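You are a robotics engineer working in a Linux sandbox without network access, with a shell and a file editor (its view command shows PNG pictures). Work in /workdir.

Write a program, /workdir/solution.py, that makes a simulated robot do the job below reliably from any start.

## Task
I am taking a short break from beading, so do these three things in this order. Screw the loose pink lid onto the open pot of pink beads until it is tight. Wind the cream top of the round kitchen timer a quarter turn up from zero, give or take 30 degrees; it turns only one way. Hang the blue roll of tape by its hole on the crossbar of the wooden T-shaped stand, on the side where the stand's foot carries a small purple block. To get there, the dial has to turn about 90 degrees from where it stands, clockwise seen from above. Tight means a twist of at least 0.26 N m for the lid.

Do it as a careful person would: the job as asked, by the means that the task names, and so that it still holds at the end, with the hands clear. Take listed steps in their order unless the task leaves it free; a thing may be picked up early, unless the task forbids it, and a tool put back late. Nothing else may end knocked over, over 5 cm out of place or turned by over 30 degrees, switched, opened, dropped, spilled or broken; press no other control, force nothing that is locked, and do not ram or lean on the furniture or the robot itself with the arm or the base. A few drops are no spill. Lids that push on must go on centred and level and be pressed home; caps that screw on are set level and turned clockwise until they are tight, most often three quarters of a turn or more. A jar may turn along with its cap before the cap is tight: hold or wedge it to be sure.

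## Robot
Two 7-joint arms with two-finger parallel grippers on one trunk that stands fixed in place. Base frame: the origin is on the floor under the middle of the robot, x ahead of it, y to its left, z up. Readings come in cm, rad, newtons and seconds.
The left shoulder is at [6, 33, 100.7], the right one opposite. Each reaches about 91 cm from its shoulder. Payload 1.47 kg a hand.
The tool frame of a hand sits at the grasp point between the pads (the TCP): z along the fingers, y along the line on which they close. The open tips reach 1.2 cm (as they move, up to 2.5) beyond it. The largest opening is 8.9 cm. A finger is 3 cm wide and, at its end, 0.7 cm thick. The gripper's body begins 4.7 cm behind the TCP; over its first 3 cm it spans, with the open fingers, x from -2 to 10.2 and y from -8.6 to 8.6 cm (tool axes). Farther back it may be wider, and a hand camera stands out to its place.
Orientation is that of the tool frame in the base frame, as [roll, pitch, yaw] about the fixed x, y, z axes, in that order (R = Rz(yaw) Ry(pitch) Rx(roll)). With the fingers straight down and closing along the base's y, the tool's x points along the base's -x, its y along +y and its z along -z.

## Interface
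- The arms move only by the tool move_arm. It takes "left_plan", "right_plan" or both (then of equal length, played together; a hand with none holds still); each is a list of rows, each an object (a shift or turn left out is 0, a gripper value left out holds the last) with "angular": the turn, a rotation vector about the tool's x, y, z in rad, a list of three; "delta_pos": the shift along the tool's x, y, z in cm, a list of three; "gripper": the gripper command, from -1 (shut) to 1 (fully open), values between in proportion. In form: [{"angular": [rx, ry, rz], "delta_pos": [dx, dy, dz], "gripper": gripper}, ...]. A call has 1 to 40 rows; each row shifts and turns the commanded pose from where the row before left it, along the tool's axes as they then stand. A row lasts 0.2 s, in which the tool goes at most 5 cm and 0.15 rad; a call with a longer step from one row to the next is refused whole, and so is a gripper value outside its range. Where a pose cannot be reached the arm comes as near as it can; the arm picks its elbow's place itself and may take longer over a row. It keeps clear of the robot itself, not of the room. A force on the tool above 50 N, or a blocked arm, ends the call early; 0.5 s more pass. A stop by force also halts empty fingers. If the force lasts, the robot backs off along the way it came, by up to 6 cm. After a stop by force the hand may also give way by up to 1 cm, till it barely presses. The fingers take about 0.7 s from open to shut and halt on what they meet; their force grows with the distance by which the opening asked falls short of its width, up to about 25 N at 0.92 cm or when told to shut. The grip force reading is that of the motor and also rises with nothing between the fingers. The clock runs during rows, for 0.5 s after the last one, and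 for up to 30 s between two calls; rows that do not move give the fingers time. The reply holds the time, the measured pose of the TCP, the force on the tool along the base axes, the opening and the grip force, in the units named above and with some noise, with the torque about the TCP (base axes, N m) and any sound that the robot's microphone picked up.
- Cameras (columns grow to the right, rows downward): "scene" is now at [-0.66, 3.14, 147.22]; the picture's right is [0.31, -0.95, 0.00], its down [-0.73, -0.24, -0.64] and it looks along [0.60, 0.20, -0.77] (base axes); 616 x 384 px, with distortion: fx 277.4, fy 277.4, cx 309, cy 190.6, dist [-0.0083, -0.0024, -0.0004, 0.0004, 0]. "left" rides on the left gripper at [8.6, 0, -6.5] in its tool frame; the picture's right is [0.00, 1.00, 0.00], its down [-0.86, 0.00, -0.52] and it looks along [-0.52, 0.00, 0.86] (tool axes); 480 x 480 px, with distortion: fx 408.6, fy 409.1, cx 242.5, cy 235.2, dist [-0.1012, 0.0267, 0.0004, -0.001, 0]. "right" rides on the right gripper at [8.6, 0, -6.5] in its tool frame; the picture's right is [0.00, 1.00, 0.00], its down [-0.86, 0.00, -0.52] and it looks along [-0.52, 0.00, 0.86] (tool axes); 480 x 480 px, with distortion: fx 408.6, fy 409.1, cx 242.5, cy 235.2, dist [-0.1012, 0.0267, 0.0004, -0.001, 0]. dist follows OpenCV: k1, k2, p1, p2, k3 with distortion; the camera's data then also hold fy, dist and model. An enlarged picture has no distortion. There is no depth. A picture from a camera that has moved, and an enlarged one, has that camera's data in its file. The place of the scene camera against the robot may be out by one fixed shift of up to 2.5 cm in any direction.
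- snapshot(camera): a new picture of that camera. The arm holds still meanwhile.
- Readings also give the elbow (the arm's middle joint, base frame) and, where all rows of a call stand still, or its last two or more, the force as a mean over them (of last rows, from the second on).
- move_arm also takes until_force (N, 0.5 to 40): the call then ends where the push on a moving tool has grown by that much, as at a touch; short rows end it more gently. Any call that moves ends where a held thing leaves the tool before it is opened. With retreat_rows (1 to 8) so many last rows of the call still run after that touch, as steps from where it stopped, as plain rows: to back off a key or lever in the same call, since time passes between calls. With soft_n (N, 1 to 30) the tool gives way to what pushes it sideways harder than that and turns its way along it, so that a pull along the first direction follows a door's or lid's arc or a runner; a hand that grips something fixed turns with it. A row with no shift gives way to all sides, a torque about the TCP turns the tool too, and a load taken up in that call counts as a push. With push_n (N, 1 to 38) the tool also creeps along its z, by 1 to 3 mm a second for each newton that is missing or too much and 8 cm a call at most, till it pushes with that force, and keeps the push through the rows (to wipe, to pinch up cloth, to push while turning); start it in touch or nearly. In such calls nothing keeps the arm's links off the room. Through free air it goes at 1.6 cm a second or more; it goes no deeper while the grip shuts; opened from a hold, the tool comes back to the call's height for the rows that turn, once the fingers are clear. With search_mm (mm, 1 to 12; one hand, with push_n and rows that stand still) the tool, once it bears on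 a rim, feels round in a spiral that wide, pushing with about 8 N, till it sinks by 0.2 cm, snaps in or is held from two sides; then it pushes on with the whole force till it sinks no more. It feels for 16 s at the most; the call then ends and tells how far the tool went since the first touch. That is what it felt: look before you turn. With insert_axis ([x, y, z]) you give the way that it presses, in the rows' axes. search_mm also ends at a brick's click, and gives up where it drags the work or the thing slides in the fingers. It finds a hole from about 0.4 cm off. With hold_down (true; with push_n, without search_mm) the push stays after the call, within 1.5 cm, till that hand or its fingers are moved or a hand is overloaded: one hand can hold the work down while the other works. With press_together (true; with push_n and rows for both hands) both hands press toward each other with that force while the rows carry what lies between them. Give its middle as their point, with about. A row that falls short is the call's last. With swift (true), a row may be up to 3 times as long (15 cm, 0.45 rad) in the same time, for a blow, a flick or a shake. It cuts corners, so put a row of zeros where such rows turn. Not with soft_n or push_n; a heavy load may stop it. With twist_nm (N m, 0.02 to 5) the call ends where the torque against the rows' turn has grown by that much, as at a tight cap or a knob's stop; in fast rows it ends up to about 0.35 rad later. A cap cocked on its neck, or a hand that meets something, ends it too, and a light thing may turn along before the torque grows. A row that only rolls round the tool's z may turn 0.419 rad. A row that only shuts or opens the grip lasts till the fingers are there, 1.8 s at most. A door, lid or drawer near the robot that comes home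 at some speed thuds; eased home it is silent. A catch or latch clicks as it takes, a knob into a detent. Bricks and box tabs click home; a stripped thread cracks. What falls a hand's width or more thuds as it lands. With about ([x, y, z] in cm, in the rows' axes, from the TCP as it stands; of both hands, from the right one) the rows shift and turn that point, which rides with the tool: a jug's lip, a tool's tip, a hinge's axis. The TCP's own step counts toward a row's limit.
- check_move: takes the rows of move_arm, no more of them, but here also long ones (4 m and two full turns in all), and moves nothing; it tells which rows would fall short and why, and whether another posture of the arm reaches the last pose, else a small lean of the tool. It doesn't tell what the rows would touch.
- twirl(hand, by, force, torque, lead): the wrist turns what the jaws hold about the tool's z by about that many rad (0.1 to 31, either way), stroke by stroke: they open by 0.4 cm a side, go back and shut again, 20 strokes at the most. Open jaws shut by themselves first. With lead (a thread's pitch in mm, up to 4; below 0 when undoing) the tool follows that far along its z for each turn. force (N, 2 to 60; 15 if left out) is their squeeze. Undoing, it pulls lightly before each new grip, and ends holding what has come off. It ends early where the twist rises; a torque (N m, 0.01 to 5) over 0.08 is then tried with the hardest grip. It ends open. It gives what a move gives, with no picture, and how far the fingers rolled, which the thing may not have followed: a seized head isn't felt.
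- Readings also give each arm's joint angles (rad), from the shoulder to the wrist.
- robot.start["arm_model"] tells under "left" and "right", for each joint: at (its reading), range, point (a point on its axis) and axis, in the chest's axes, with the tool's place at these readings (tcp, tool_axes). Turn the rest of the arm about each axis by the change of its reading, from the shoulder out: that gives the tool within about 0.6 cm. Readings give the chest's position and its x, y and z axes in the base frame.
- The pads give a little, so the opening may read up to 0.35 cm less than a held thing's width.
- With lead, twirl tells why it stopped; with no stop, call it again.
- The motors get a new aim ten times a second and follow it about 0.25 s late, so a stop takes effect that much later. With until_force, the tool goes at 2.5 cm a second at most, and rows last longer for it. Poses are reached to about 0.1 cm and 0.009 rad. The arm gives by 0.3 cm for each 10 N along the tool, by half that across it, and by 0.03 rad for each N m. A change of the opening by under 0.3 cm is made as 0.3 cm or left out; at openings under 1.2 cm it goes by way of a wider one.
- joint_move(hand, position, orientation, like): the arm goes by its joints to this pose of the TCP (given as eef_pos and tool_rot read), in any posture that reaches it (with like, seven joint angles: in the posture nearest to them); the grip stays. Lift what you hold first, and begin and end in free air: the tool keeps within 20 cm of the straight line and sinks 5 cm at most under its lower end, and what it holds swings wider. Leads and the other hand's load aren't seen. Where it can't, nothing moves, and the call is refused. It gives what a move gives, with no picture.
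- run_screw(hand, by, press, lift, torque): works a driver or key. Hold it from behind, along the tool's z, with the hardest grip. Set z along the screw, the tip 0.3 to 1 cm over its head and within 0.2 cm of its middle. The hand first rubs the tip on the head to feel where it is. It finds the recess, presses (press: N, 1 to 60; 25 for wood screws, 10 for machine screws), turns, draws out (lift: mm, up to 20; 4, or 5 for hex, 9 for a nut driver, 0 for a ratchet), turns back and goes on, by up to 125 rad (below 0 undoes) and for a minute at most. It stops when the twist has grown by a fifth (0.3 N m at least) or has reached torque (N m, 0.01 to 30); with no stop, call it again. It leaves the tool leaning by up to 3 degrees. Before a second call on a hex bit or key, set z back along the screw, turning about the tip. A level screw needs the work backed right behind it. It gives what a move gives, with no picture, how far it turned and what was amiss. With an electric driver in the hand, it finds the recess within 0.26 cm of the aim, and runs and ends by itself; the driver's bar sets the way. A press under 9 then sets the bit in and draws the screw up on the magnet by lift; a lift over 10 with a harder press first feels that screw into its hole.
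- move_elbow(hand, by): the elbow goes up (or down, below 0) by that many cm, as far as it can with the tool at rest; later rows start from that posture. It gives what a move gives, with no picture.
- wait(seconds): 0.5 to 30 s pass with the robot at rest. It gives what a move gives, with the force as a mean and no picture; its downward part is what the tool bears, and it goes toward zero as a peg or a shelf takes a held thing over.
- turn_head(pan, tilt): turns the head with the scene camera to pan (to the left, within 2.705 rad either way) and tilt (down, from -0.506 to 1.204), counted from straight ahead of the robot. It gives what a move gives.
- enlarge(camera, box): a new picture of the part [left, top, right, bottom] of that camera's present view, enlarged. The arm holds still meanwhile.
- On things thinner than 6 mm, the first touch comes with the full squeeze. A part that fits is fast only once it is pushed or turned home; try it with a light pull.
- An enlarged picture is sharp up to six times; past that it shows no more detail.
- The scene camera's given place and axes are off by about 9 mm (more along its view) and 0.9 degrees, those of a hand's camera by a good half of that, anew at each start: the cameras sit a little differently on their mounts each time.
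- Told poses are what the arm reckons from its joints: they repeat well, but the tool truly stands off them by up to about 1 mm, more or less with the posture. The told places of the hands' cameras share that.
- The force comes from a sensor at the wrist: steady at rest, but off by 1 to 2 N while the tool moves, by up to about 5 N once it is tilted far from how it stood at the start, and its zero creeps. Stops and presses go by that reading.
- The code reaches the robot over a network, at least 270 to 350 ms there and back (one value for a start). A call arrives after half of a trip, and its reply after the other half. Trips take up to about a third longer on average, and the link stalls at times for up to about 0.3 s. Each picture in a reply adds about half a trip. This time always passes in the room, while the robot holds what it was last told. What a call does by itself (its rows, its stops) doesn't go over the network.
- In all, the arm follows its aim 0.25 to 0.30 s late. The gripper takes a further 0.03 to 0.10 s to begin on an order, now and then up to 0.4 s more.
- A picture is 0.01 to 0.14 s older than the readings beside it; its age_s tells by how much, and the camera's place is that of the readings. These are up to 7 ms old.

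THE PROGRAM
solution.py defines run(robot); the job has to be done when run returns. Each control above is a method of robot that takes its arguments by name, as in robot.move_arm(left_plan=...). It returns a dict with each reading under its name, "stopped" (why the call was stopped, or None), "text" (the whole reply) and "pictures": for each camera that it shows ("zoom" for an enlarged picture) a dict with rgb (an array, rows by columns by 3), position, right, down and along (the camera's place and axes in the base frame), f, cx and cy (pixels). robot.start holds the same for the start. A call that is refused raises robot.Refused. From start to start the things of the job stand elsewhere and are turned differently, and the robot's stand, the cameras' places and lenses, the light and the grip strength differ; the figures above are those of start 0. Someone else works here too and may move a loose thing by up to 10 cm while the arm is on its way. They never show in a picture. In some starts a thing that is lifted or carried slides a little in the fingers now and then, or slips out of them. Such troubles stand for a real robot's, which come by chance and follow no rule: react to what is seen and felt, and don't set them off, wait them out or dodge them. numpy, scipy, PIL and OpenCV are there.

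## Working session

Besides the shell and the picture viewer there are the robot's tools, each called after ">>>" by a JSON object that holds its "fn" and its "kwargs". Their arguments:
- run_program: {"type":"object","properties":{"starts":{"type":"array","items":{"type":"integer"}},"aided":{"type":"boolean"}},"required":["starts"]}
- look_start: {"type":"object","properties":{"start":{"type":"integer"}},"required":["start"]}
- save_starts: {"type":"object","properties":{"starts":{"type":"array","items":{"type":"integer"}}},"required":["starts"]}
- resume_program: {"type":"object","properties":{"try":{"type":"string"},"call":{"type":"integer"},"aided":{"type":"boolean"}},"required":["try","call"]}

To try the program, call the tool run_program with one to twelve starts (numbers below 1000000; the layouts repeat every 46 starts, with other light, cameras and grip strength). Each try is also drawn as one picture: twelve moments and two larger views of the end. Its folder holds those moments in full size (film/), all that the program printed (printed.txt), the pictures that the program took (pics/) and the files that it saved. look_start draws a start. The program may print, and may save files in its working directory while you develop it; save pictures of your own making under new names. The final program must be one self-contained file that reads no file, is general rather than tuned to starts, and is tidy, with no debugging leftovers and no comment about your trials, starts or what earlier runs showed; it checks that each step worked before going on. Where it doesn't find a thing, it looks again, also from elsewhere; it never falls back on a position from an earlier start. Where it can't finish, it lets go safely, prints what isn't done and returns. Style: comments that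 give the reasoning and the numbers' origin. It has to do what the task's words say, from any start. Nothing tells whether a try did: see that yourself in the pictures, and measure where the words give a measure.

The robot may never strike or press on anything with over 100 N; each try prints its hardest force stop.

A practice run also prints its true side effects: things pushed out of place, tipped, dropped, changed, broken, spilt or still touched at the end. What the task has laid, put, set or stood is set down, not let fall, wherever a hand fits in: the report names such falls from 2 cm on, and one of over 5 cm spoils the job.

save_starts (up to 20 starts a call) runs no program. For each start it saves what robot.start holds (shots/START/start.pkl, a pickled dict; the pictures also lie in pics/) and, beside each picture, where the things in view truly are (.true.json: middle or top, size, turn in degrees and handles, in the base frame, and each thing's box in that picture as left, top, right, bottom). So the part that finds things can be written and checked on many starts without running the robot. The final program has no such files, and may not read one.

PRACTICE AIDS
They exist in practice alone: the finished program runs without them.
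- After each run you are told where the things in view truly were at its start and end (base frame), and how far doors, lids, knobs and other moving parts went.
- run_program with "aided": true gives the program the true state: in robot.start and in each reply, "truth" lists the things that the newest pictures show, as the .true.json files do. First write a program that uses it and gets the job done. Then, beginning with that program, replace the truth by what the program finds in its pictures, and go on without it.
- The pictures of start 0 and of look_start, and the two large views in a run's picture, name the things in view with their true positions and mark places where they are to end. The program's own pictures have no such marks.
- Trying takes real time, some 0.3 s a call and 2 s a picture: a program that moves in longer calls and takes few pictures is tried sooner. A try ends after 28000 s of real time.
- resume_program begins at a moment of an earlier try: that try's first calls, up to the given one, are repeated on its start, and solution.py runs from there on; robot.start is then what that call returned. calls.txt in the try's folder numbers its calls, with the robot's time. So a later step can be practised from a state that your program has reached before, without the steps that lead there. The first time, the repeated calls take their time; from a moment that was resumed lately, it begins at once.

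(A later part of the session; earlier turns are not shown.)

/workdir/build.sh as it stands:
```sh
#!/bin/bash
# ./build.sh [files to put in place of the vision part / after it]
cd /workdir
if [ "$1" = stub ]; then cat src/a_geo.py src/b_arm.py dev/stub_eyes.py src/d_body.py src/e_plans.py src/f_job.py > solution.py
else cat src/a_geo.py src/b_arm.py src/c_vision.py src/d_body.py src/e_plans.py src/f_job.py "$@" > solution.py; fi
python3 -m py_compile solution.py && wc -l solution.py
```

```bash
cd /workdir; cat src/d_body.py src/e_plans.py
```

```text
# --------------------------------------------------------------------------- moving

class Slipped(Unfinished):
    """The held thing has left the hand."""


class Body:
    """The robot's controls, with its latest readings."""

    def __init__(self, robot):
        self.robot = robot
        self.state = robot.start
        self.arms = {side: Arm(robot.start, side) for side in ("left", "right")}
        self.shut = {"left": False, "right": False}

    def call(self, control, **arguments):
        try:
            reply = getattr(self.robot, control)(**arguments)
        except self.robot.Refused as refusal:
            raise Unfinished(f"{control} was refused: {refusal}") from refusal
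        if "left_eef_pos" in reply:
            self.state = reply
        return reply

    def pose(self, side):
        angles = Rotation.from_euler("xyz", self.state[side + "_tool_rot"])
        return shift(self.state[side + "_eef_pos"]) @ turn(angles.as_rotvec())

    def joints(self, side):
        return np.array(self.state[side + "_joint angles"])

    def gap(self, side):
        return self.state[side + "_finger_gap"]

    def force(self, side):
        return np.array(self.state[side + "_ft_force"])

    def twist(self, side, centre):
        """The torque on the tool about the vertical through centre, in N m."""
        lever = (origin(self.pose(side)) - centre) / 100
        return self.state[side + "_torque"][2] + np.cross(lever, self.force(side))[2]

    def bulk(self, side):
        centres, radii = self.arms[side].balls(self.joints(side)[None], hand_balls(self.gap(side)))
        return centres[0], radii

    def rows(self, side, rows, **stops):
        """Run rows; gives the reason if they were stopped."""
        for first in range(0, len(rows), 40):
            stopped = self.call("move_arm", **{side + "_plan": rows[first:first + 40]},
                                **stops)["stopped"]
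            if stopped and "left the tool" in stopped:
                raise Slipped("it slipped from the fingers")
            if stopped:
                return stopped
        return None

    def follow(self, side, waypoints, step=4.0, angle=0.14, rest=0, **stops):
        """Go straight from waypoint to waypoint, by at most step and angle in each row."""
        poses = [self.pose(side)]
        for goal in waypoints:
            start, count = poses[-1], steps_needed(poses[-1], goal, step, angle)
            poses += [between(start, goal, k / count) for k in range(1, count + 1)]
        steps = [inverse(A) @ B for A, B in zip(poses, poses[1:])]
        rows = [{"delta_pos": origin(T).tolist(), "angular": rotvec_of(T).tolist()} for T in steps]
        return self.rows(side, rows + [{}] * rest, **stops)

    def move(self, side, *waypoints, within=0.5, **how):
        """Follow the waypoints and make sure of ending within so many cm of the last."""
        for _ in range(3):
            stopped = self.follow(side, waypoints, **how)
            if stopped:
                raise Unfinished(f"the {side} hand met something on its way")
            miss = inverse(self.pose(side)) @ waypoints[-1]
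            if length(origin(miss)) < within and length(rotvec_of(miss)) < 0.04:
                return
            waypoints = waypoints[-1:]
        if length(origin(miss)) > 0.5 or length(rotvec_of(miss)) > 0.06:
            raise Unfinished(f"the {side} hand fell short of its goal")

    def reach(self, side, *waypoints, within=0.15):
        """Move in among things, slowly, stopping at 7 N: thrice the sensor's noise in motion."""
        self.move(side, *waypoints, within=within, step=1.5, until_force=7)

    def holds(self, side):
        return self.shut[side] and self.gap(side) > 0.8

    def grip(self, side, gap):
        self.shut[side] = gap == 0.0
        self.rows(side, [{"gripper": 2 * gap / FULL_GAP - 1}])

    def grasp(self, side, width, name):
        """Shut the hand on something that wide.  The pads give by up to 0.35 cm."""
        self.grip(side, 0.0)
        if not width - 0.45 < self.gap(side) < width + 0.35:
            raise Unfinished(f"the fingers shut at {self.gap(side):.1f} cm, not on the {name}")

    def travel(self, side, goal, room):
        """Take the empty hand to the posture goal, by its joints."""
        arm, q = self.arms[side], self.joints(side)
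        for corner in joint_path(arm, q, goal, room, hand_balls(self.gap(side))):
            # Pieces of 0.9 rad, more at the wrist, keep the tool within the 20 cm of its line
            # that joint_move allows, and the arm on the path that was checked.
            swing = np.abs(corner - q) / (0.9, 0.9, 0.9, 0.9, 1.2, 1.2, 2.0)
            pieces = math.ceil(swing.max() - 0.02)
            for k in range(1, pieces + 1):
                like = q + (corner - q) * k / pieces
                T = arm.pose(like[None])[0]
                angles = Rotation.from_matrix(T[:3, :3]).as_euler("xyz")
                if self.call("joint_move", hand=side, position=origin(T).tolist(),
                             orientation=angles.tolist(), like=like.tolist())["stopped"]:
                    raise Unfinished(f"the {side} arm met something on its way")
            q = corner


# --------------------------------------------------------------------------- ways to do the steps

HEADINGS = np.arange(24) * 15 * DEG
LOOK_BACK = 9.0      # from this far before a grasp, the thing is in the middle of the picture


def choose(arm, routes, costs, room, balls, what):
    """The best of the routes: its index, and the posture in which to begin it."""
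    penalty, start = rate(arm, routes, room, balls)
    best = int(np.argmin(penalty + costs))
    if not np.isfinite(penalty[best]):
        raise Unfinished(f"found no way to {what}")
    return best, start[best]


def viewing(point, heading, lean, distance, right=0.0, up=0.0):
    """A tool pose from which the hand's camera sees point at that distance: in the middle of
    its picture, or right and up from there by so many focal lengths."""
    ray = vec(-0.52, 0, 0.86) + right * vec(0, 1, 0) + up * vec(0.86, 0, 0.52)
    camera = vec(8.6, 0, -6.5)
    return hand_pose(point, heading, lean) @ shift(-camera - np.multiply.outer(distance, ray))


def circling_route(point, heading, lean, near):
    """Views that differ in side, slant, distance and the place in the picture, so that each of
    the six ways in which the camera may sit wrongly shows in another way."""
    views = ((50, 0, 10, 0, 0), (25, -15, 2, 0.27, 0.2), (0, 5, 1, 0, -0.1),
             (-25, -15, 2, -0.27, 0.2), (-50, -15, 7, 0, 0))
    return route_of(*(viewing(point, heading + swing * DEG, lean + slant * DEG, near + more, *place)
                      for swing, slant, more, *place in views))


# The lid.  It runs down its thread in some 260 degrees.  One hand does the first 140, in which
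# the thread takes 0.035 N m and the table can hold the pot; two hands do the rest.
LID_GAP, POT_GAP, TURN_GAP = 7.0, 7.2, 6.3
RUN_DOWN = 140 * DEG
STROKE = 60 * DEG
TIGHT = 0.38         # N m: the 0.26 asked for, with half as much again for the sensor's errors
LID_TIPS = 0.1       # the finger tips stay this far over the lid's lower edge


def lid_grasp(foot, heading, lean=0.0):
    return hand_pose(foot + LID_TIPS * UP, heading, lean, tip_reach(2 * LID_RADIUS))


def screwing_route(pot, heading):
    """Over the pot, down on it, round with the lid, and up again."""
    seat = pot + LID_LOOSE * UP
    turns = [lid_grasp(seat, heading - RUN_DOWN * k / 4) for k in range(5)]
    return route_of(ring_view(turns[0]), raised(turns[0], 2.0), *turns, raised(turns[-1], 6.0))


def lid_route(lid, pot, heading, swing):
    """Pick the lid up, and on to the pot at the height of the look at its ring."""
    pick, screwing = lid_grasp(lid, heading), screwing_route(pot, heading + swing)
    lifted = raised(pick, screwing[:, 0, 2, 3] - pick[..., 2, 3])
    return np.concatenate([route_of(backed(pick, LOOK_BACK), pick, lifted), screwing], 1)


def ring_view(seated):
    """Beside the pot, from where the held lid hides none of its ring."""
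    return seated @ shift(vec(-4.7, 0, -2.4))


def holding_route(pot, heading):
    """The steadying hand comes in low, 22 degrees off level so that its body clears the table,
    and takes the pot under its shoulder with the finger tips, out of the other hand's way."""
    grasp = hand_pose(pot + 2.6 * UP, heading, -68 * DEG, 1.5)
    return route_of(raised(backed(grasp, LOOK_BACK), 3.0), backed(grasp, 6.0), grasp)


def tightening_route(pot, heading):
    """The turning hand leans 20 degrees away from the steadying one, and its stroke stays
    within 30 degrees of facing it, which keeps their knuckles apart."""
    seat = pot + (LID_TIGHT + 0.25) * UP
    first, middle, last = (lid_grasp(seat, heading + k * STROKE / 2, 20 * DEG) for k in (1, 0, -1))
    return route_of(backed(first, LOOK_BACK), first, middle, last, backed(last, LOOK_BACK))


def two_hand_penalties(arms, spots, room):
    """How well both hands can work on the pot at each of spots, [spot, heading]."""
    headings = np.arange(-135, 46, 15) * DEG
    pot, heading = spots[:, None], headings[None]
    penalty, _ = rate(arms["left"], holding_route(pot, heading), room, hand_balls(POT_GAP))
    turning = tightening_route(pot, heading)
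    fit = np.isfinite(penalty)
    if fit.any():
        penalty[fit] += rate(arms["right"], turning[fit], room, hand_balls(TURN_GAP))[0]
    return penalty.reshape(len(spots), -1), headings


def screwing_penalties(arms, spots, room):
    routes = screwing_route(spots[:, None], HEADINGS[None, ::2])
    return rate(arms["right"], routes, room, hand_balls(LID_GAP))[0].reshape(len(spots), -1).min(1)


def workplace_penalties(arms, spots, room):
    """How well the whole closing can be done at each of spots."""
    penalty = two_hand_penalties(arms, spots, room)[0].min(1)
    fit = np.isfinite(penalty)
    if fit.any():
        penalty[fit] += screwing_penalties(arms, spots[fit], room)
    return penalty


def pot_route(source, target, heading, lean):
    """The pot goes upright and 1.5 cm over the table, so that a slip would not spill it."""
    take, leave = (hand_pose(foot + 2.2 * UP, heading, lean, tip_reach(2 * POT_RADIUS))
                   for foot in (source, target))
    return route_of(backed(take, LOOK_BACK), take, raised(take, 1.5), raised(leave, 1.5), leave,
                    backed(leave, LOOK_BACK))


def pot_ways():
    heading, lean = options(HEADINGS, np.array([0, -15, 15, -30]) * DEG)
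    return heading, lean, np.abs(lean) * 2


def track(source, targets):
    return np.linspace(*np.broadcast_arrays(source, targets), 30, axis=-2)


def bare(line, radius, room):
    """Whether a thing has 1 cm to spare from clutter along the line, or as much as it has now."""
    spare = room.table.to_clutter(line)
    return spare.min(-1) > np.minimum(spare[..., 0] - 0.5, radius + 1.0)


def free_for_pot(source, targets, room):
    line = track(source, targets)
    return bare(line, POT_RADIUS, room) & (room.to_things(line + 1.5 * UP).min(-1) > POT_RADIUS + 1)


# The timer.  Its scale has 60 minutes, so it runs back by 0.1 degree a second.  It is wound a
# little past the quarter, to stand near it when the tape hangs.
RUN_BACK = 0.1 * DEG
WIND = 102 * DEG
TIMER_GAP = 8.5


def winding_route(timer, heading, lean, angle):
    """The finger tips stay 0.9 cm over the timer's base, which must not be gripped."""
    tips = timer + (TIMER_BASE + 0.9) * UP
    turns = [hand_pose(tips, heading - angle * k / 4, lean, tip_reach(2 * TIMER_RADIUS))
             for k in range(5)]
    return route_of(backed(turns[0], LOOK_BACK), *turns, backed(turns[-1], 7.0))


# The tape.
HANG_AT = 5.5        # from the post: leaves 1.75 cm of bar beyond the tape and room for the hand
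PICK_GAP, WALL_GAP, RELEASE_GAP = 5.6, 2.2, 3.5
LOW_CARRY = 2.5      # a roll held by its wall can tip by only 15 degrees in a fall from here
TAPE_BALLS = np.c_[np.r_[ring(4.7, 0.7, 16), ring(4.7, 1.8, 16)], np.full(32, 0.95)]


def wall_grasp(side, lean):
    """The tool's pose in the tape's frame when it holds the wall on the tape's x axis.

    One finger goes into the hole, where its two edges meet the wall along a chord.  A leaning
    finger makes a longer chord, and its lowest corner stays 0.4 cm over the table.
    """
    sin, cos = abs(math.sin(lean)), math.cos(lean)
    tip_height = 0.4 + FINGER_WIDTH / 2 * sin
    ahead = FINGER_WIDTH / 2 * cos
    behind = FINGER_WIDTH / 2 / cos + (TAPE_WIDTH - tip_height) * sin / cos
    inner = math.sqrt(TAPE_HOLE ** 2 - ((ahead + behind) / 2) ** 2)
    along = -side * np.sign(lean) * (behind - ahead) / 2
    tip = vec((inner + TAPE_RADIUS) / 2, along, tip_height)
    return hand_pose(tip, side * math.pi / 2, lean, tip_reach(WALL_GAP))


def face_grasp(side):
    """The same for a roll that stands on its rim: from outside, by its two faces."""
    tip = vec(TAPE_HOLE - 0.2, 0, TAPE_WIDTH / 2)
    return (shift(tip) @ turn(vec(side * math.pi / 2, 0, 0))
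            @ hand_pose(vec(0, 0, 0), 0, math.pi / 2, tip_reach(TAPE_WIDTH)))


def tape_grasps(tape):
    """The grasps that suit the tape as it lies, each with its cost."""
    if tape[2, 2] < math.cos(50 * DEG):
        return [(face_grasp(side), 0.0) for side in (1, -1)]
    return [(wall_grasp(side, lean), abs(lean))
            for side in (1, -1) for lean in (-22 * DEG, 22 * DEG, -38 * DEG)]


def with_tape(grasp):
    held = np.c_[carry(inverse(grasp), TAPE_BALLS[:, :3]), TAPE_BALLS[:, 3]]
    return np.r_[hand_balls(WALL_GAP), held]


def hanging_ways():
    """Ways to present the tape to the bar, as turns in the stand's frame, and their costs.

    The hand may be on either face of the tape and anywhere round it.  As the hole is six
    times as wide as the bar, the tape may also be askew, which gives the arm more reach.
    """
    askew = [(0.0, 0.0)] + [(a * DEG, b * 45 * DEG) for a in (14, 27) for b in range(8)]
    face, clock, askew = options((1, -1), np.arange(12) * 30 * DEG, askew)
    amount, way = askew.T
    ways = (turn(vec(0, amount * np.cos(way), amount * np.sin(way)))
            @ turn(vec(0, face * math.pi / 2, 0)) @ turn(vec(0, 0, clock)))
    return ways, (amount / (16 * DEG)) ** 2


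def hanging_route(stand, ways, grasp):
    """Before the bar's end, threaded on, lowered onto the bar, fingers drawn out, and away.

    The bar goes through the hole 0.6 cm off its middle, away from the finger that is in it.
    """
    normal = ways[..., :3, 2]
    pitch = np.abs(normal[..., 2])
    sag = TAPE_HOLE * np.sqrt(1 - pitch ** 2) - TAPE_WIDTH / 2 * pitch - BAR_RADIUS

    def at(distance, drop, aside):
        middle = shift(vec(distance, 0, BAR_HEIGHT - drop))
        return stand @ middle @ ways @ shift(vec(aside, 0, -TAPE_WIDTH / 2)) @ grasp

    skew = TAPE_RADIUS * length(normal[..., 1:])
    lowered = at(HANG_AT, sag, 0)
    way_out = ways[..., :3, np.argmin(grasp[:3, 2])]      # the tape's axis nearest the fingers'
    drawn = shift(3.2 * way_out @ stand[:3, :3].T) @ lowered
    return route_of(at(BAR_REACH + 3.0 + skew, 0, 0.6), at(HANG_AT, 0, 0.6), lowered, drawn,
                    backed(drawn, 6.0))


def hanging_penalties(arm, q, routes, room, grasp):
    """Play the hanging routes from the postures q: the tape held, then the hand open."""
    threading, q = play(arm, q, routes[:, :2], room, with_tape(grasp))
    return threading + play(arm, q, routes[:, 1:], room, hand_balls(RELEASE_GAP))[0]


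def final_hanging(arm, q, grasp, room):
    """The hanging route for an arm that holds the tape near the bar's end, in posture q: the
    nearest one, which is the planned one unless something has shifted, or else the best of 60."""
    ways, costs = hanging_ways()
    routes = hanging_route(room.things["stand"], ways, grasp)
    leads = route_of(arm.pose(q[None])[0], routes[:, 0])
    for count in (1, 60):
        near = np.argsort(duration(leads))[:count]
        leading, q_before = play(arm, np.tile(q, (count, 1)), leads[near], room, with_tape(grasp))
        total = (leading + hanging_penalties(arm, q_before, routes[near], room, grasp)
                 + costs[near] + 2 * duration(leads[near]))
        if np.isfinite(total.min()):
            return routes[near[np.argmin(total)]]
    raise Unfinished("found no way to thread the tape as it is held")


def laid_flat(tape, height):
    tilt = np.arccos(np.minimum(tape[..., 2, 2], 1))
    flat = turn(unit(np.cross(tape[..., :3, 2], UP)) * tilt[..., None]) @ tape
    flat[..., :3, 3] = origin(tape) * (1, 1, 0) + (TABLE + height) * UP
    return flat


def tape_routes(before, lying, room):
    """Ways for the tape from the bar's end back to where it lies, as its frames, with costs.

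    A roll that drops from a height can land on its rim and run off the table.  So it should
    cross the table flat and low and rise beside the bar; each cm up high costs 0.15.  Where
    there is no room for that it goes straight, round the stand or over it.
    """
    stand, place = room.things["stand"], origin(lying[0])
    for part, out in ((0, 2), (0, 7), (0.4, 3), (0.7, 0)):
        spot = shift(out * stand[:3, 0]) @ laid_flat(between(before, lying, part), LOW_CARRY)
        line = np.concatenate([track(place, origin(spot)), track(origin(spot), origin(before))], 1)
        high = length((origin(before) - origin(spot))[:, :2])
        yield (route_of(before, spot, raised(lying, LOW_CARRY)),
               np.where(bare(line, TAPE_RADIUS, room), 0.15 * high, np.inf))
    lifted, top = raised(lying, 8.0), TABLE + POST_HEIGHT + 8.0
    around = shift(10 * unit((origin(between(before, lifted, 0.5)) - origin(stand)) * (1, 1, 0)))
    for via in ([between(before, lifted, 0.5)],
                [around @ between(before, lifted, part) for part in (0.35, 0.8)],
                [raised(T, top - T[..., 2, 3]) for T in (before, lifted)]):
        route = route_of(before, *via, lifted)
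        yield route, 0.15 * length(np.diff(origin(route), axis=1)).sum(-1)


def duration(routes):
    """Seconds that routes take at the rows' top speed."""
    steps = inverse(routes[:, :-1]) @ routes[:, 1:]
    return np.maximum(length(origin(steps)) / 20, length(rotvec_of(steps)) / 0.7).sum(-1)


@dataclass
class TapePlan:
    posture: np.ndarray      # at the look before the pick
    pick: np.ndarray         # the tool's pose at the pick, in the frame of the lying tape
    grasp: np.ndarray        # the same, counted from the gripped place on the wall
    carry: np.ndarray        # waypoints from the lifted tape to the bar's end
    way: np.ndarray          # one of hanging_ways

    def carrying(self, tape):
        pick = tape @ self.pick
        return [raised(pick, self.carry[0, 2, 3] - pick[2, 3]), *self.carry[1:]]

    def works(self, arm, q, tape, room):
        """Whether the arm can go through with it from the posture q."""
        pick, carrying = tape @ self.pick, self.carrying(tape)
        picking = route_of(arm.pose(q[None])[0], backed(pick, 6.0), pick, carrying[0])
        first, q = play(arm, q[None], picking, room, hand_balls(PICK_GAP))
        second, q = play(arm, q, route_of(*carrying), room, with_tape(self.grasp))
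        hanging = hanging_route(room.things["stand"], self.way, self.grasp)
        return np.isfinite(first + second + hanging_penalties(arm, q, hanging, room, self.grasp))[0]


def plan_tape(arm, tape, room):
    """Find the hanging first, as it has the least room, and then work back to the pick."""
    (ways, way_costs), least, plan = hanging_ways(), np.inf, None
    for grasp, grasp_cost in tape_grasps(tape):
        routes = hanging_route(room.things["stand"], ways, grasp)
        q, which = postures(arm, routes[:, 0])
        if not len(q):
            continue
        hanging = hanging_penalties(arm, q, routes[which], room, grasp) + way_costs[which]
        index, place = options(np.argsort(hanging)[:8], HEADINGS[::2])
        before, lying = routes[which[index], 0] @ inverse(grasp), tape @ turn(vec(0, 0, place))
        for frames, risk in tape_routes(before, lying, room):
            costs = grasp_cost + hanging[index] + risk + 0.5 * duration(frames @ grasp)
            hopeful = np.flatnonzero(costs < least)
            if not len(hopeful):
                continue
            start, back, pick = index[hopeful], frames[hopeful] @ grasp, lying[hopeful] @ grasp
            carrying, q_lifted = play(arm, q[start], back, room, with_tape(grasp))
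            picking, q_look = play(arm, q_lifted, route_of(back[:, -1], pick, backed(pick, 12.0)),
                                   room, hand_balls(PICK_GAP))
            costs = costs[hopeful] + carrying + picking
            i = int(np.argmin(costs))
            found = TapePlan(q_look[i], inverse(tape) @ pick[i], grasp, back[i, ::-1],
                             ways[which[start[i]]])
            if costs[i] < least and found.works(arm, found.posture, tape, room):
                least, plan = costs[i], found
    if plan is None:
        raise Unfinished("found no way to bring the tape to the bar")
    return plan
```

```bash
cd /workdir; cat src/f_job.py
```

```text
# --------------------------------------------------------------------------- the job

THINGS = ("stand", "pot", "lid", "timer", "tape")
LOOKOUTS = (("right", 52, -26), ("left", 52, 26), ("right", 72, -14), ("left", 72, 14))


class Job:
    def __init__(self, robot):
        self.body = Body(robot)
        self.eyes = Eyes(self.body)
        self.arms = self.body.arms
        self.things = {}
        self.table = None
        self.lid_on = False
        self.pot_home = None
        self.rings_at = 0.0      # the time at which the timer will have run down
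        self.way_back = {}       # for a hand that carries something: waypoints to set it down by

    # ----- keeping track of things

    def room(self, side):
        other = "left" if side == "right" else "right"
        # Until its camera is aligned, the head misplaces things by up to 4 cm.
        return Room(self.things, self.table, self.body.bulk(other), 0.0 if self.table else 3.0)

    def place(self, name):
        return origin(self.things[name])

    def note(self, name, sighting):
        """Take a sighting as the thing's place, unless it leaves the stand's side unknown."""
        frame = sighting.frame
        if name == "stand":
            frame = facing_purple(sighting.views[0], frame)
            if frame is None and name in self.things:
                flipped = sighting.frame[:, 0] @ self.things[name][:, 0] < 0
                frame = sighting.frame @ turn(vec(0, 0, math.pi * flipped))
        if frame is not None:
            self.things[name] = frame
        return frame is not None

    def find(self, overview, name):
        if name == "lid" and self.lid_on:
            return True
        last_seen = self.things.get(name)
        sighting = self.eyes.search(overview, self.model(name, self.lid_on), last_seen)
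        if name == "pot" and not (sighting and sighting.share > Eyes.SURE):
            # After a mishap the lid may be on the pot, or off it, against expectation.
            other = self.eyes.search(overview, self.model(name, not self.lid_on), last_seen)
            if other and other.share > Eyes.SURE:
                sighting, self.lid_on = other, not self.lid_on
                self.things.pop("lid", None)
        return sighting is not None and self.note(name, sighting)

    @staticmethod
    def model(name, lid_on):
        return "closed pot" if name == "pot" and lid_on else name

    def survey(self, *needed):
        """Look for all things with the head; for needed ones that it misses, also with the
        hands' cameras from high over the table."""
        self.park("left", "right")
        overview = self.eyes.snapshot("scene")
        missing = [name for name in THINGS if not self.find(overview, name) and name in needed]
        heading, lean = options(HEADINGS, np.array([0, 15, 30]) * DEG)
        for side, x, y in LOOKOUTS:
            if not missing:
                return
            views = route_of(viewing(vec(x, y, TABLE), heading, lean, 48.0))
            _, posture = choose(self.arms[side], views, -lean, self.room(side),
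                                hand_balls(FULL_GAP), "look from above")
            self.body.travel(side, posture, self.room(side))
            overview = self.eyes.snapshot(side)
            missing = [name for name in missing if not self.find(overview, name)]
            self.park(side)
        if missing:
            raise Unfinished(f"can't find the {missing[0]}")

    def look(self, side, name):
        """Measure a thing with the hand's camera; gives how far it is from where it was."""
        before = self.place(name)
        sighting = self.eyes.close_up(side, self.model(name, self.lid_on), self.things[name])
        if not (sighting and self.note(name, sighting)):
            raise Unfinished(f"the {name} is not seen where it should be")
        return length(self.place(name) - before)

    # ----- getting about

    def leave_start(self):
        """Nothing is known of the table yet, so both hands go aside at their greatest height."""
        for side, outward in (("left", 1), ("right", -1)):
            start = self.body.pose(side)
            high = raised(start, max(112 - start[2, 3], 0))
            aside = swung(shift(vec(34, 50 * outward, high[2, 3]) - origin(high)) @ high,
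                          vec(34, 50 * outward, 0), 0.6 * outward)
            self.body.follow(side, [high, aside])
        # Tilted by 0.9 rad, the head has all of the table within the arms' reach in view.
        self.body.call("turn_head", pan=0.0, tilt=0.9)

    def park(self, *sides):
        """Take hands out of the head camera's view, beside their own shoulders."""
        for side in sides:
            outward = 1 if side == "left" else -1
            goal = hand_pose(vec(24, 62 * outward, 112), 60 * DEG * outward)
            if length(origin(self.body.pose(side)) - origin(goal)) > 2.0:
                _, posture = choose(self.arms[side], route_of(goal), 0, Room({}),
                                    hand_balls(FULL_GAP), "park")
                posture[6] = np.clip(self.body.joints(side)[6], -2.0, 2.0)
                self.body.travel(side, posture, self.room(side))

    def approach(self, side, name, routes_for, costs, gap, room=None):
        """Go to the start of the best of the routes and look at the thing from there.  Someone
        may have moved it meanwhile, so this goes on until it is seen where the hand is.
        Gives the route's index."""
        arm, balls = self.arms[side], hand_balls(gap)
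        for _ in range(4):
            others = (room or self.room(side)).without(name)
            best, posture = choose(arm, routes_for(self.place(name)), costs, others, balls,
                                   f"work on the {name}")
            if abs(self.body.gap(side) - gap) > 0.3:
                self.body.grip(side, gap)
            self.body.travel(side, posture, self.room(side))
            moved = self.look(side, name)
            onward = route_of(self.body.pose(side), *routes_for(self.place(name))[best])
            if moved < 2.5 and np.isfinite(
                    play(arm, self.body.joints(side)[None], onward, others, balls)[0][0]):
                return best
        raise Unfinished(f"the {name} does not stay in its place")

    def let_go(self):
        """Set down what is carried, open both hands and draw them back."""
        body = self.body
        for side in ("right", "left"):
            way = self.way_back.pop(side, None)
            try:
                if way and body.holds(side):
                    here = origin(body.pose(side))
                    legs = [to_segment(here, origin(A), origin(B)) for A, B in zip(way, way[1:])]
                    body.follow(side, way[np.argmin(legs) + 1:], step=2.5)
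                    body.follow(side, [raised(body.pose(side), -3.5)], step=0.2, until_force=3)
            except Unfinished as trouble:
                print(f"While setting down: {trouble}.")
            if body.holds(side):
                body.grip(side, min(body.gap(side) + 2.0, FULL_GAP))
            if body.pose(side)[2, 3] < TABLE + 10:
                back = backed(body.pose(side), 7.0)
                body.follow(side, [back, raised(back, 3.0)], step=2.0)

    def calibrate(self, side, name, near):
        """Find how the hand's camera sits, from several views of one round thing, taken from
        as near as its neighbours allow."""
        heading, lean, farther = options(HEADINGS, (0, 15 * DEG, -15 * DEG), (0, 3, 6, 10))

        def routes_for(place):
            return circling_route(place + UP, heading, lean, near + farther)

        best = self.approach(side, name, routes_for, np.abs(lean) + 0.5 * farther, FULL_GAP)
        views = []
        for pose in routes_for(self.place(name))[best]:
            self.body.move(side, pose)
            views.append(self.eyes.snapshot(side))
        self.things[name] = self.eyes.calibrate(side, name, views, self.things[name])
        self.park(side)

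    def get_ready(self):
        self.survey("stand", "pot", "lid", "tape")
        self.calibrate("right", "lid", 17.0)
        self.calibrate("left", "tape", 24.0)
        self.eyes.align_head(self.things)
        self.survey("stand", "pot", "lid", "tape")
        self.table = self.eyes.table(self.things)

    # ----- the pot

    def move_pot(self, target):
        heading, lean, costs = pot_ways()

        def routes_for(place):
            return pot_route(place, target, heading, lean)

        best = self.approach("right", "pot", routes_for, costs, POT_GAP)
        if not free_for_pot(self.place("pot"), target[None], self.room("right").without("pot"))[0]:
            raise Unfinished("the pot's way is not free")
        if self.pot_home is None:
            self.pot_home = self.place("pot").copy()
        _, take, lifted, over, leave, away = routes_for(self.place("pot"))[best]
        self.body.reach("right", take)
        self.body.grasp("right", 2 * POT_RADIUS, "pot")
        self.way_back["right"] = [over, lifted]
        self.body.move("right", lifted, over, step=2.0)
        self.body.follow("right", [raised(leave, -0.3)], step=0.3, until_force=3)
        del self.way_back["right"]
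        self.body.grip("right", POT_GAP)
        self.body.move("right", away, step=2.5)
        self.things["pot"] = shift(target)
        if self.look("right", "pot") > 2.0:
            raise Unfinished("the pot does not stand where it was put")

    def make_room(self, here):
        """Move the pot to the nearest good spot unless the work can be done where it stands.
        here gives the penalty of a spot for the work that comes next."""
        room = Room(self.things, self.table).without("pot")
        source = self.place("pot")
        staying = here(self.arms, source[None], room.without("lid"))[0]
        if staying < 3.0:
            return
        spots = vec(*options(np.arange(30, 72, 2.5), np.arange(-46, 14, 2.5)), TABLE)
        spots = spots[self.table.to_unusable(spots) > POT_RADIUS + 2.5]
        spots = spots[room.to_things(spots) > POT_RADIUS + 3.0]
        spots = spots[free_for_pot(source, spots, room)]
        spots = spots[np.argsort(length(spots - source))]
        costs = np.full(len(spots), np.inf)
        for first in range(0, len(spots), 40):
            some = spots[first:first + 40]
            costs[first:first + 40] = (workplace_penalties(self.arms, some, room.without("lid"))
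                                       + 0.1 * length(some - source))
            if costs.min() < 1.5 + 0.1 * length(some[-1] - source):
                break
        if len(spots) and costs.min() < staying:
            self.move_pot(spots[np.argmin(costs)])
        elif not np.isfinite(staying):
            raise Unfinished("there is no place where the hands can work on the pot")

    def put_lid_on(self):
        body = self.body
        self.make_room(screwing_penalties)
        self.approach("right", "pot", lambda pot: screwing_route(pot, HEADINGS), 0, LID_GAP)
        heading, swing = options(HEADINGS, np.array([0, 45, -45, 90, -90]) * DEG)

        def routes_for(lid):
            return lid_route(lid, self.place("pot"), heading, swing)

        best = self.approach("right", "lid", routes_for, 0.5 * np.abs(swing), LID_GAP,
                             self.room("right").without("pot"))
        _, pick, lifted, view, *_ = routes_for(self.place("lid"))[best]
        body.reach("right", pick, within=0.1)
        body.grasp("right", 2 * LID_RADIUS, "lid")
        in_hand = inverse(body.pose("right")) @ self.things["lid"]
        self.way_back["right"] = [raised(view, 0.5), view, lifted, raised(pick, 1.5)]
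        body.move("right", lifted, view)
        self.seat_lid(in_hand, view)
        del self.way_back["right"], self.things["lid"]
        self.lid_on = True

        # The push keeps the pot from spinning: at 14 N the table holds twice the thread's drag.
        seated, pot = body.pose("right"), self.place("pot")
        turns = [swung(seated, pot, -RUN_DOWN * k / 18) for k in range(1, 19)]
        body.follow("right", [seated] * 5 + turns, push_n=14)
        body.grip("right", LID_GAP)
        body.move("right", raised(body.pose("right"), LOOK_BACK), step=2.5, within=1.0)
        self.look("right", "pot")

    def seat_lid(self, in_hand, view):
        """Set the held lid on the pot's neck, which takes it only within 1.5 mm of its middle."""
        body = self.body
        for _ in range(3):
            held = body.pose("right")
            lid, pot = self.eyes.lid_and_pot(held @ in_hand, self.things["pot"])
            if pot is None or length(origin(pot) - self.place("pot")) > 2.0:
                raise Unfinished("the pot is not seen where it should be")
            if lid[2, 2] < math.cos(7 * DEG):
                raise Unfinished("the lid has tipped in the fingers")
            self.things["pot"] = pot
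            seated = shift(origin(pot) + LID_LOOSE * UP - origin(lid)) @ held
            body.move("right", raised(seated, held[2, 3] - seated[2, 3]), raised(seated, 1.2),
                      within=0.06, step=2.0)
            touched = body.follow("right", [raised(seated, -0.6)], step=0.2, until_force=3)

            # Off centre, it lands on the rim, 0.55 cm too high, and has to feel for the neck.
            if touched and body.pose("right")[2, 3] > seated[2, 3] + 0.33:
                body.rows("right", [{}, {}], push_n=6, search_mm=5)
            if touched and body.pose("right")[2, 3] < seated[2, 3] + 0.33:
                self.things["pot"] = grounded(body.pose("right") @ inverse(held) @ lid)
                return
            body.move("right", raised(seated, 2.4), view, step=2.0)
        raise Unfinished("the lid does not go onto the neck")

    def tighten_lid(self):
        body = self.body
        self.make_room(lambda *where: two_hand_penalties(*where)[0].min(1))
        self.park("right")
        room = Room(self.things, self.table).without("pot")
        penalties, headings = two_hand_penalties(self.arms, self.place("pot")[None], room)
        heading = headings[self.approach(
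            "left", "pot", lambda pot: holding_route(pot, headings), penalties[0], POT_GAP)]
        body.reach("left", *holding_route(self.place("pot"), heading)[0, 1:])
        body.grasp("left", 2 * POT_RADIUS, "pot")

        # The hands are meant to work close together, so only the left arm's links count here.
        centres, radii = body.bulk("left")
        room = Room(self.things, self.table, (centres[-LINK_BALLS:], radii[-LINK_BALLS:]))
        self.approach("right", "pot", lambda pot: tightening_route(pot, heading), 0, TURN_GAP, room)
        pot = self.place("pot")
        _, first, middle, *_ = tightening_route(pot, heading)[0]
        body.reach("right", first, within=0.12)
        for _ in range(7):
            twist = self.turn_lid(first, pot)
            if twist >= TIGHT:
                break
            body.move("right", middle, first, within=0.12, step=0.5)
        body.move("right", backed(body.pose("right"), LOOK_BACK), step=2.5, within=1.0)
        self.look("right", "pot")
        self.park("right")
        body.grip("left", POT_GAP)
        body.move("left", *holding_route(pot, heading)[0, 1::-1], step=2.5)
        if twist < TIGHT:
            raise Unfinished("the lid has not come tight")

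    def turn_lid(self, first, pot):
        """One stroke from the pose first; gives the twist that the lid bore at its end."""
        body = self.body
        unloaded = body.twist("right", pot)
        body.grasp("right", 2 * LID_RADIUS, "lid")
        turned = twist = 0.0
        while turned < STROKE - 0.01 and twist < TIGHT:
            # Once the lid bears, its twist grows by 0.015 N m a degree.
            turned += (10 if twist < 0.1 else 4) * DEG
            if body.follow("right", [swung(first, pot, -turned)], angle=0.09, rest=2):
                raise Unfinished("the hand met something while turning the lid")
            twist = body.twist("right", pot) - unloaded
        body.grip("right", TURN_GAP)
        return twist

    def close_pot(self):
        self.survey("stand", "pot", "lid")
        if not self.lid_on:
            self.put_lid_on()
        self.tighten_lid()

    def return_pot(self):
        if self.pot_home is not None:
            self.survey("stand", "pot")
            if length(self.place("pot") - self.pot_home) > 2.0:
                self.move_pot(self.pot_home)

    # ----- the timer

    def dial(self):
        return max(self.rings_at - self.body.state["time_s"], 0) * RUN_BACK

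    def wind_timer(self):
        self.survey("stand", "timer")
        heading, lean = options(HEADINGS, np.array([0, -12, 12, -24, 24]) * DEG)
        costs = 5 * np.abs(lean)
        while self.dial() < WIND - 6 * DEG:
            # One stroke if either arm has room for it, else shorter ones.
            choices = []
            for share, side in itertools.product((1, 2, 3), ("right", "left")):
                angle = min(WIND - self.dial(), WIND / share)
                penalty, _ = rate(self.arms[side],
                                  winding_route(self.place("timer"), heading, lean, angle),
                                  Room(self.things, self.table).without("timer"),
                                  hand_balls(TIMER_GAP))
                choices.append(((penalty + costs).min() + 3 * share, side, angle))
            _, side, angle = min(choices)
            self.park("left" if side == "right" else "right")

            def routes_for(timer):
                return winding_route(timer, heading, lean, angle)

            best = self.approach(side, "timer", routes_for, costs, TIMER_GAP)
            self.body.reach(side, routes_for(self.place("timer"))[best, 1])
            self.turn_dial(side, angle)

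    def turn_dial(self, side, angle):
        body, timer = self.body, self.place("timer")
        unloaded = body.force(side)[2]
        body.grasp(side, 2 * TIMER_RADIUS - 0.1, "timer")

        # Unpressed, the whole timer turns along.  The dial takes 0.02 N m, and 3.5 N about
        # balance that, so it is pressed on the table with over twice as much.
        depth = 0.0
        while body.force(side)[2] - unloaded < 8.0:
            if depth > 2.0:
                raise Unfinished("the timer does not bear on the table")
            body.follow(side, [raised(body.pose(side), -0.3)], rest=2)
            depth += 0.3
        pressed = body.pose(side)
        stopped = body.follow(side, [swung(pressed, timer, -angle * k / 8) for k in range(1, 9)],
                              angle=0.12, rest=2)
        wound = self.dial() - rotvec_of(body.pose(side) @ inverse(pressed))[2]
        self.rings_at = body.state["time_s"] + wound / RUN_BACK
        body.follow(side, [raised(body.pose(side), depth - 0.1)])
        body.grip(side, TIMER_GAP)
        body.move(side, backed(body.pose(side), 7.0), step=2.5, within=1.0)
        if stopped:
            raise Unfinished("the hand met something while winding")

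    # ----- the tape

    def pick_tape(self):
        """Take the tape to the end of the bar; gives the plan by which that was done."""
        body, arm = self.body, self.arms["left"]
        body.grip("left", PICK_GAP)
        for _ in range(3):
            room = self.room("left").without("tape")
            plan = plan_tape(arm, self.things["tape"], room)
            body.travel("left", plan.posture, self.room("left"))
            if self.look("left", "tape") < 2.0 and plan.works(arm, body.joints("left"),
                                                              self.things["tape"], room):
                body.move("left", backed(self.things["tape"] @ plan.pick, 6.0))
                if self.look("left", "tape") < 1.0:
                    break
                body.move("left", raised(body.pose("left"), 5.0))
        else:
            raise Unfinished("the tape does not stay in its place")
        tape = self.things["tape"]
        body.reach("left", tape @ plan.pick)
        body.grasp("left", WALL_GAP + 0.1, "tape")
        del self.things["tape"]
        self.way_back["left"] = [*plan.carrying(tape)[::-1], raised(tape @ plan.pick, 2.0)]
        body.move("left", *plan.carrying(tape), step=2.5)
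        return plan

    def put_tape_on_bar(self, plan):
        """Thread the tape on as it now lies in the hand, and onto the bar as that now stands."""
        body, held = self.body, self.body.pose("left")
        grasp = inverse(self.eyes.tape_in_hand(held @ inverse(plan.grasp))) @ held
        sighting = self.eyes.stand_moved(self.things["stand"])
        if sighting:
            self.note("stand", sighting)
        before, threaded, lowered, drawn, away = final_hanging(
            self.arms["left"], body.joints("left"), grasp, self.room("left"))
        self.way_back["left"][:0] = [threaded, before]
        body.move("left", before, within=0.3)
        try:
            body.move("left", threaded, step=1.0, until_force=4)
            body.follow("left", [raised(lowered, -0.5)], step=0.5, until_force=2.5)
        except Slipped:
            pass        # it may well hang now, so the fingers have to leave it just as carefully
        del self.way_back["left"]
        rest = shift(origin(body.pose("left")) - origin(lowered) + 0.15 * UP)
        body.grip("left", RELEASE_GAP)
        body.move("left", rest @ drawn, rest @ away, step=1.5)

    def hang_tape(self):
        self.park("left", "right")
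        if self.eyes.tape_hangs(self.things["stand"]):
            return
        if self.dial() < 82 * DEG:       # after failed tries; this one may take another 10 degrees
            self.wind_timer()
        self.survey("stand", "tape")
        heading, lean = options(HEADINGS, np.array([-10, 5, 20]) * DEG)
        self.approach("left", "stand",
                      lambda stand: route_of(viewing(stand + 9 * UP, heading, lean, 34.0)),
                      np.abs(lean + 10 * DEG), FULL_GAP)
        self.put_tape_on_bar(self.pick_tape())
        self.things["hung tape"] = self.things["stand"] @ shift(vec(HANG_AT, 0, 0))
        self.park("left")
        del self.things["hung tape"]
        if not self.eyes.tape_hangs(self.things["stand"]):
            raise Unfinished("the tape is not on the bar")

    def attempt(self, step, what):
        """Try a step, from a fresh look each time; gives whether it was done."""
        for _ in range(8):
            try:
                step()
                return True
            except Unfinished as trouble:
                print(f"While trying to {what}: {trouble}.")
            try:
                self.let_go()
            except Unfinished as trouble:
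                print(f"While letting go: {trouble}.")
        return False


def run(robot):
    job = Job(robot)
    job.attempt(job.leave_start, "clear the view")
    steps = [(job.get_ready, "find the things"), (job.close_pot, "screw the lid tight"),
             (job.return_pot, "put the pot back"), (job.wind_timer, "wind the timer"),
             (job.hang_tape, "hang up the tape")]
    while steps and job.attempt(*steps[0]):
        del steps[0]
    if steps and steps[0][0] == job.close_pot and job.attempt(*steps[1]):
        del steps[1]
    job.attempt(lambda: job.park("right", "left"), "clear the hands")
    print("Not done: " + ", ".join(what for _, what in steps) + "." if steps else "All is done.")
```

```bash
cd /workdir; cat dev/spy.py dev/sum.sh dev/x1.py; ls; ls runs 2>/dev/null | tail -20
```

```text
# ---- dev only
import pickle, os
_S=dict(truth={},n=0,now={},body=None)
def log(*a):
    with open('log.txt','a') as f: _print('%4.0f'%(_S['body'].state['time_s'] if _S['body'] else 0),*a,file=f)
_print=print
def print(*a): log('PRINT',*a); _print(*a)
np.set_printoptions(precision=2,suppress=True,linewidth=170)
def _take(rep):
    now={}
    for t in rep.get('truth',[]) or []:
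        if t['name']=='lid' and abs(t['size'][0]-4.9)>0.3: continue
        now[t['name']]=t
    _S['truth'].update(now); _S['now']=now
def _true(name):
    T=_S['truth']
    try:
        if name=='stand':
            b=T["stand's bar"]; a=b['yaw']*DEG; p=np.array(b['top'])-5*level(a); return shift([p[0],p[1],TABLE])@turn([0,0,a])
        c=T[{'pot':'pink bead pot','closed pot':'pink bead pot','lid':'lid','timer':'dial','tape':'masking tape'}[name]]['centre']
        return shift([c[0],c[1],c[2]-0.6 if name=='lid' else TABLE])
    except KeyError: return shift([0,0,0.])
def _wrap(cls,name,after):
    f=getattr(cls,name)
    def g(s,*a,**k):
        r=f(s,*a,**k); after(s,r,*a,**k); return r
    setattr(cls,name,g)
def _call(s,r,control,**k):
    _S['body']=s; _S['n']+=1
    if r.get('pictures'): _take(r)
    if r.get('stopped'): log('  stop',control,str(r['stopped'])[:70],{x:y for x,y in k.items() if 'plan' not in x})
    for l in r.get('text','').split('\n'):
        if any(w in l for w in ('sound','heard','microphone','click','thud','tick','crack')): log('  SOUND',l[:120])
_wrap(Body,'call',_call)
def _shot(s,v,*a):
    v.n=_S['n']; side=v.camera
    pickle.dump(dict(rgb=np.clip(v.rgb,0,255).astype(np.uint8),pic=_S['pic'],cam=side,mount=s.mounts[side],truth=_S['truth'],now=_S['now'],tool=None if side=='scene' else s.body.pose(side)) if 0 else dict(pic=_S['pic'],cam=side,mount=s.mounts[side],truth=_S['truth'],now=_S['now'],tool=None if side=='scene' else s.body.pose(side)),open('p%03d_%s.pkl'%(v.n,side),'wb'))
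_vi=View.__init__
def _vi2(s,picture,*a): _S['pic']=picture; _vi(s,picture,*a)
View.__init__=_vi2
_wrap(Eyes,'snapshot',_shot); _wrap(Eyes,'enlarged',_shot)
_measure=measure
def measure(view,name,guess,span,doubt):
    s=_measure(view,name,guess,span,doubt); T=_true(name); e=(origin(s.frame)-origin(T))[:2]
    if name=='tape' and s.frame[2,2]<0.9999 and s.share>0.3: t=_S['truth'].get('masking tape',{}); log('FALLEN %.2f'%s.share,carry(s.frame,1.25*UP[None])[0]-t.get('centre',0),'tilt %.0f'%(np.arccos(s.frame[2,2])/DEG),t.get('tilt'))
    if s.share<0.2 and view.camera=='scene': return s
    log('  see',view.n,view.camera,name.replace(' ','_'),'%.2f'%s.share,e,'moved %.1f'%length((origin(s.frame)-origin(guess))[:2]),'yaw %.0f'%((rotvec_of(inverse(T)@s.frame)[2]/DEG+90)%180-90) if name=='stand' else '')
    return s
_wrap(Job,'note',lambda s,r,name,si: name=='stand' and r and (s.things['stand'][:,0]@_true('stand')[:,0]<0) and log('WRONG SIDE'))
_wrap(Eyes,'calibrate',lambda s,r,side,name,*a: log('calib',side,origin(r)-origin(_true(name)),origin(s.mounts[side]),rotvec_of(s.mounts[side])/DEG))
_wrap(Eyes,'align_head',lambda s,r,*a: log('align',origin(s.mounts['scene']),rotvec_of(s.mounts['scene'])/DEG))
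_wrap(Eyes,'table',lambda s,r,things: pickle.dump((r.from_clutter.astype(np.float16),r.from_unusable.astype(np.float16),things),open('table.pkl','wb')))
def _held(s,r,view,name,guess,tips):
    t=_S['truth'].get({'lid':'lid','tape':'masking tape'}[name],{}); h=(0.6 if name=='lid' else 1.25)*UP[None]
    log('held',view.n,name,'%.2f'%r.share,'slid',carry(r.frame,h)[0]-carry(guess,h)[0],'tipped %.1f'%(np.arccos(min(1,r.frame[:,2]@guess[:,2]))/DEG),'err',carry(r.frame,h)[0]-t.get('centre',0),'tilt %.1f true'%(np.arccos(abs(r.frame[2,2]))/DEG),t.get('tilt'))
_wrap(Eyes,'held',_held)
_best=best_of
def best_of(view,name,frames,freedom,margin=0.5):
    r=_best(view,name,frames,freedom,margin); _S['best']=r; return r
_wrap(Eyes,'tape_hangs',lambda s,r,stand: log('hangs',_S['n'],r,'%.2f'%_S['best'].share,carry(inverse(stand),np.array([_S['truth'].get('masking tape',{}).get('centre',[0,0,0])]))[0]))
def _rows(s,r,side,rows,**k):
    if 'search_mm' in k: log('SEARCH',r)
    if 'push_n' in k or 'until_force' in k and k['until_force']<4: log('  at',side,origin(s.pose(side)),k)
_wrap(Body,'rows',_rows)
_wrap(Body,'grasp',lambda s,r,side,w,name: log('grasp',side,name,s.gap(side),s.state[side+'_grasp_force']))
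_tw=Body.twist
def _tw2(s,side,c):
    r=_tw(s,side,c); _S.setdefault('tw',[]).append(round(float(r),2)); return r
Body.twist=_tw2
_wrap(Job,'turn_lid',lambda s,r,*a: log('stroke',_S.pop('tw'),s.body.force('right')))
_wrap(Job,'turn_dial',lambda s,r,side,a: log('wound',side,round(s.dial()/DEG)))
_wrap(Job,'move_pot',lambda s,r,t: log('POT MOVED',t,'home',s.pot_home))
_wrap(Job,'put_lid_on',lambda s,r: log('lid on; pot yaw',_S['truth']['pink bead pot']['yaw'] if _S['truth'] else 0))
_wrap(Job,'attempt',lambda s,r,step,what: log('==',what,r,{k:_S['truth'][k].get('yaw') for k in ('pink bead pot','kitchen timer') if k in _S['truth']},_S['truth'].get('dial',{}).get('now')))
_plan=plan_tape
def plan_tape(*a):
    p=_plan(*a); log('tape plan',origin(p.carry@inverse(p.grasp)).round().tolist()); return p
#!/bin/bash
# short digest of runs: dev/sum.sh 028
for d in /workdir/runs/$1_start*; do
echo "$(basename $d): srch $(grep -c SEARCH $d/log.txt) potmv $(grep -c 'POT MOVED' $d/log.txt) tw $(grep stroke $d/log.txt | tail -1 | sed -E 's/.*stroke \[([^],]*),.* ([^ ]*)\] \[.*/\1..\2/') held $(grep 'held' $d/log.txt | grep -v stop | awk '{printf "%s:%s ",$4,$5}') hang $(grep hangs $d/log.txt | tail -1 | cut -c16-) low $(grep -E 'see [0-9]+ (left|right)' $d/log.txt | awk '$6<0.7{printf "%s:%s ",$5,$6}') $(grep -E 'WRONG' $d/log.txt)"
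done

def run(robot):
    import pickle
    st=pickle.load(open('/workdir/shots/15/start.pkl','rb')); st.update({k:v for k,v in robot.start.items() if k!='arm_model'})
    class R:
        start=st; Refused=robot.Refused
        def __getattr__(s,k): return getattr(robot,k)
    b=Body(R()); T=b.pose('left'); print('f0',b.force('left'),b.state['left_torque'],b.gap('left'))
    try:
        b.move('left',raised(T,2.0),step=1)
        for k in range(6):
            r=b.call('wait',seconds=2); p=b.call('snapshot',camera='left')
            t=[t for t in p['truth'] if t['name']=='masking tape'][0]
            print(r['time_s'],r['stopped'],b.force('left'),b.state['left_torque'],b.gap('left'),t['centre'],t['tilt'])
        for k in range(4):
            b.move('left',raised(T,9.0),raised(T,2.0),step=4.8); p=b.call('snapshot',camera='left')
            t=[t for t in p['truth'] if t['name']=='masking tape'][0]
            print(b.state['time_s'],b.gap('left'),t['centre'],t['tilt'])
    except Unfinished as e: print(e,b.state['text'][:600])
__pycache__
build.sh
dev
pics
runs
shots
solution.py
src
start0
026_start16
026_start17
026_start18
026_start19
026_start5
026_start61
026_start8
027_start15
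028_start20
028_start21
028_start22
028_start23
028_start24
028_start25
028_start26
028_start27
028_start28
028_start29
028_start30
028_start31
```

```bash
cd /workdir; ./build.sh dev/spy.py
```

```text
1926 solution.py
```

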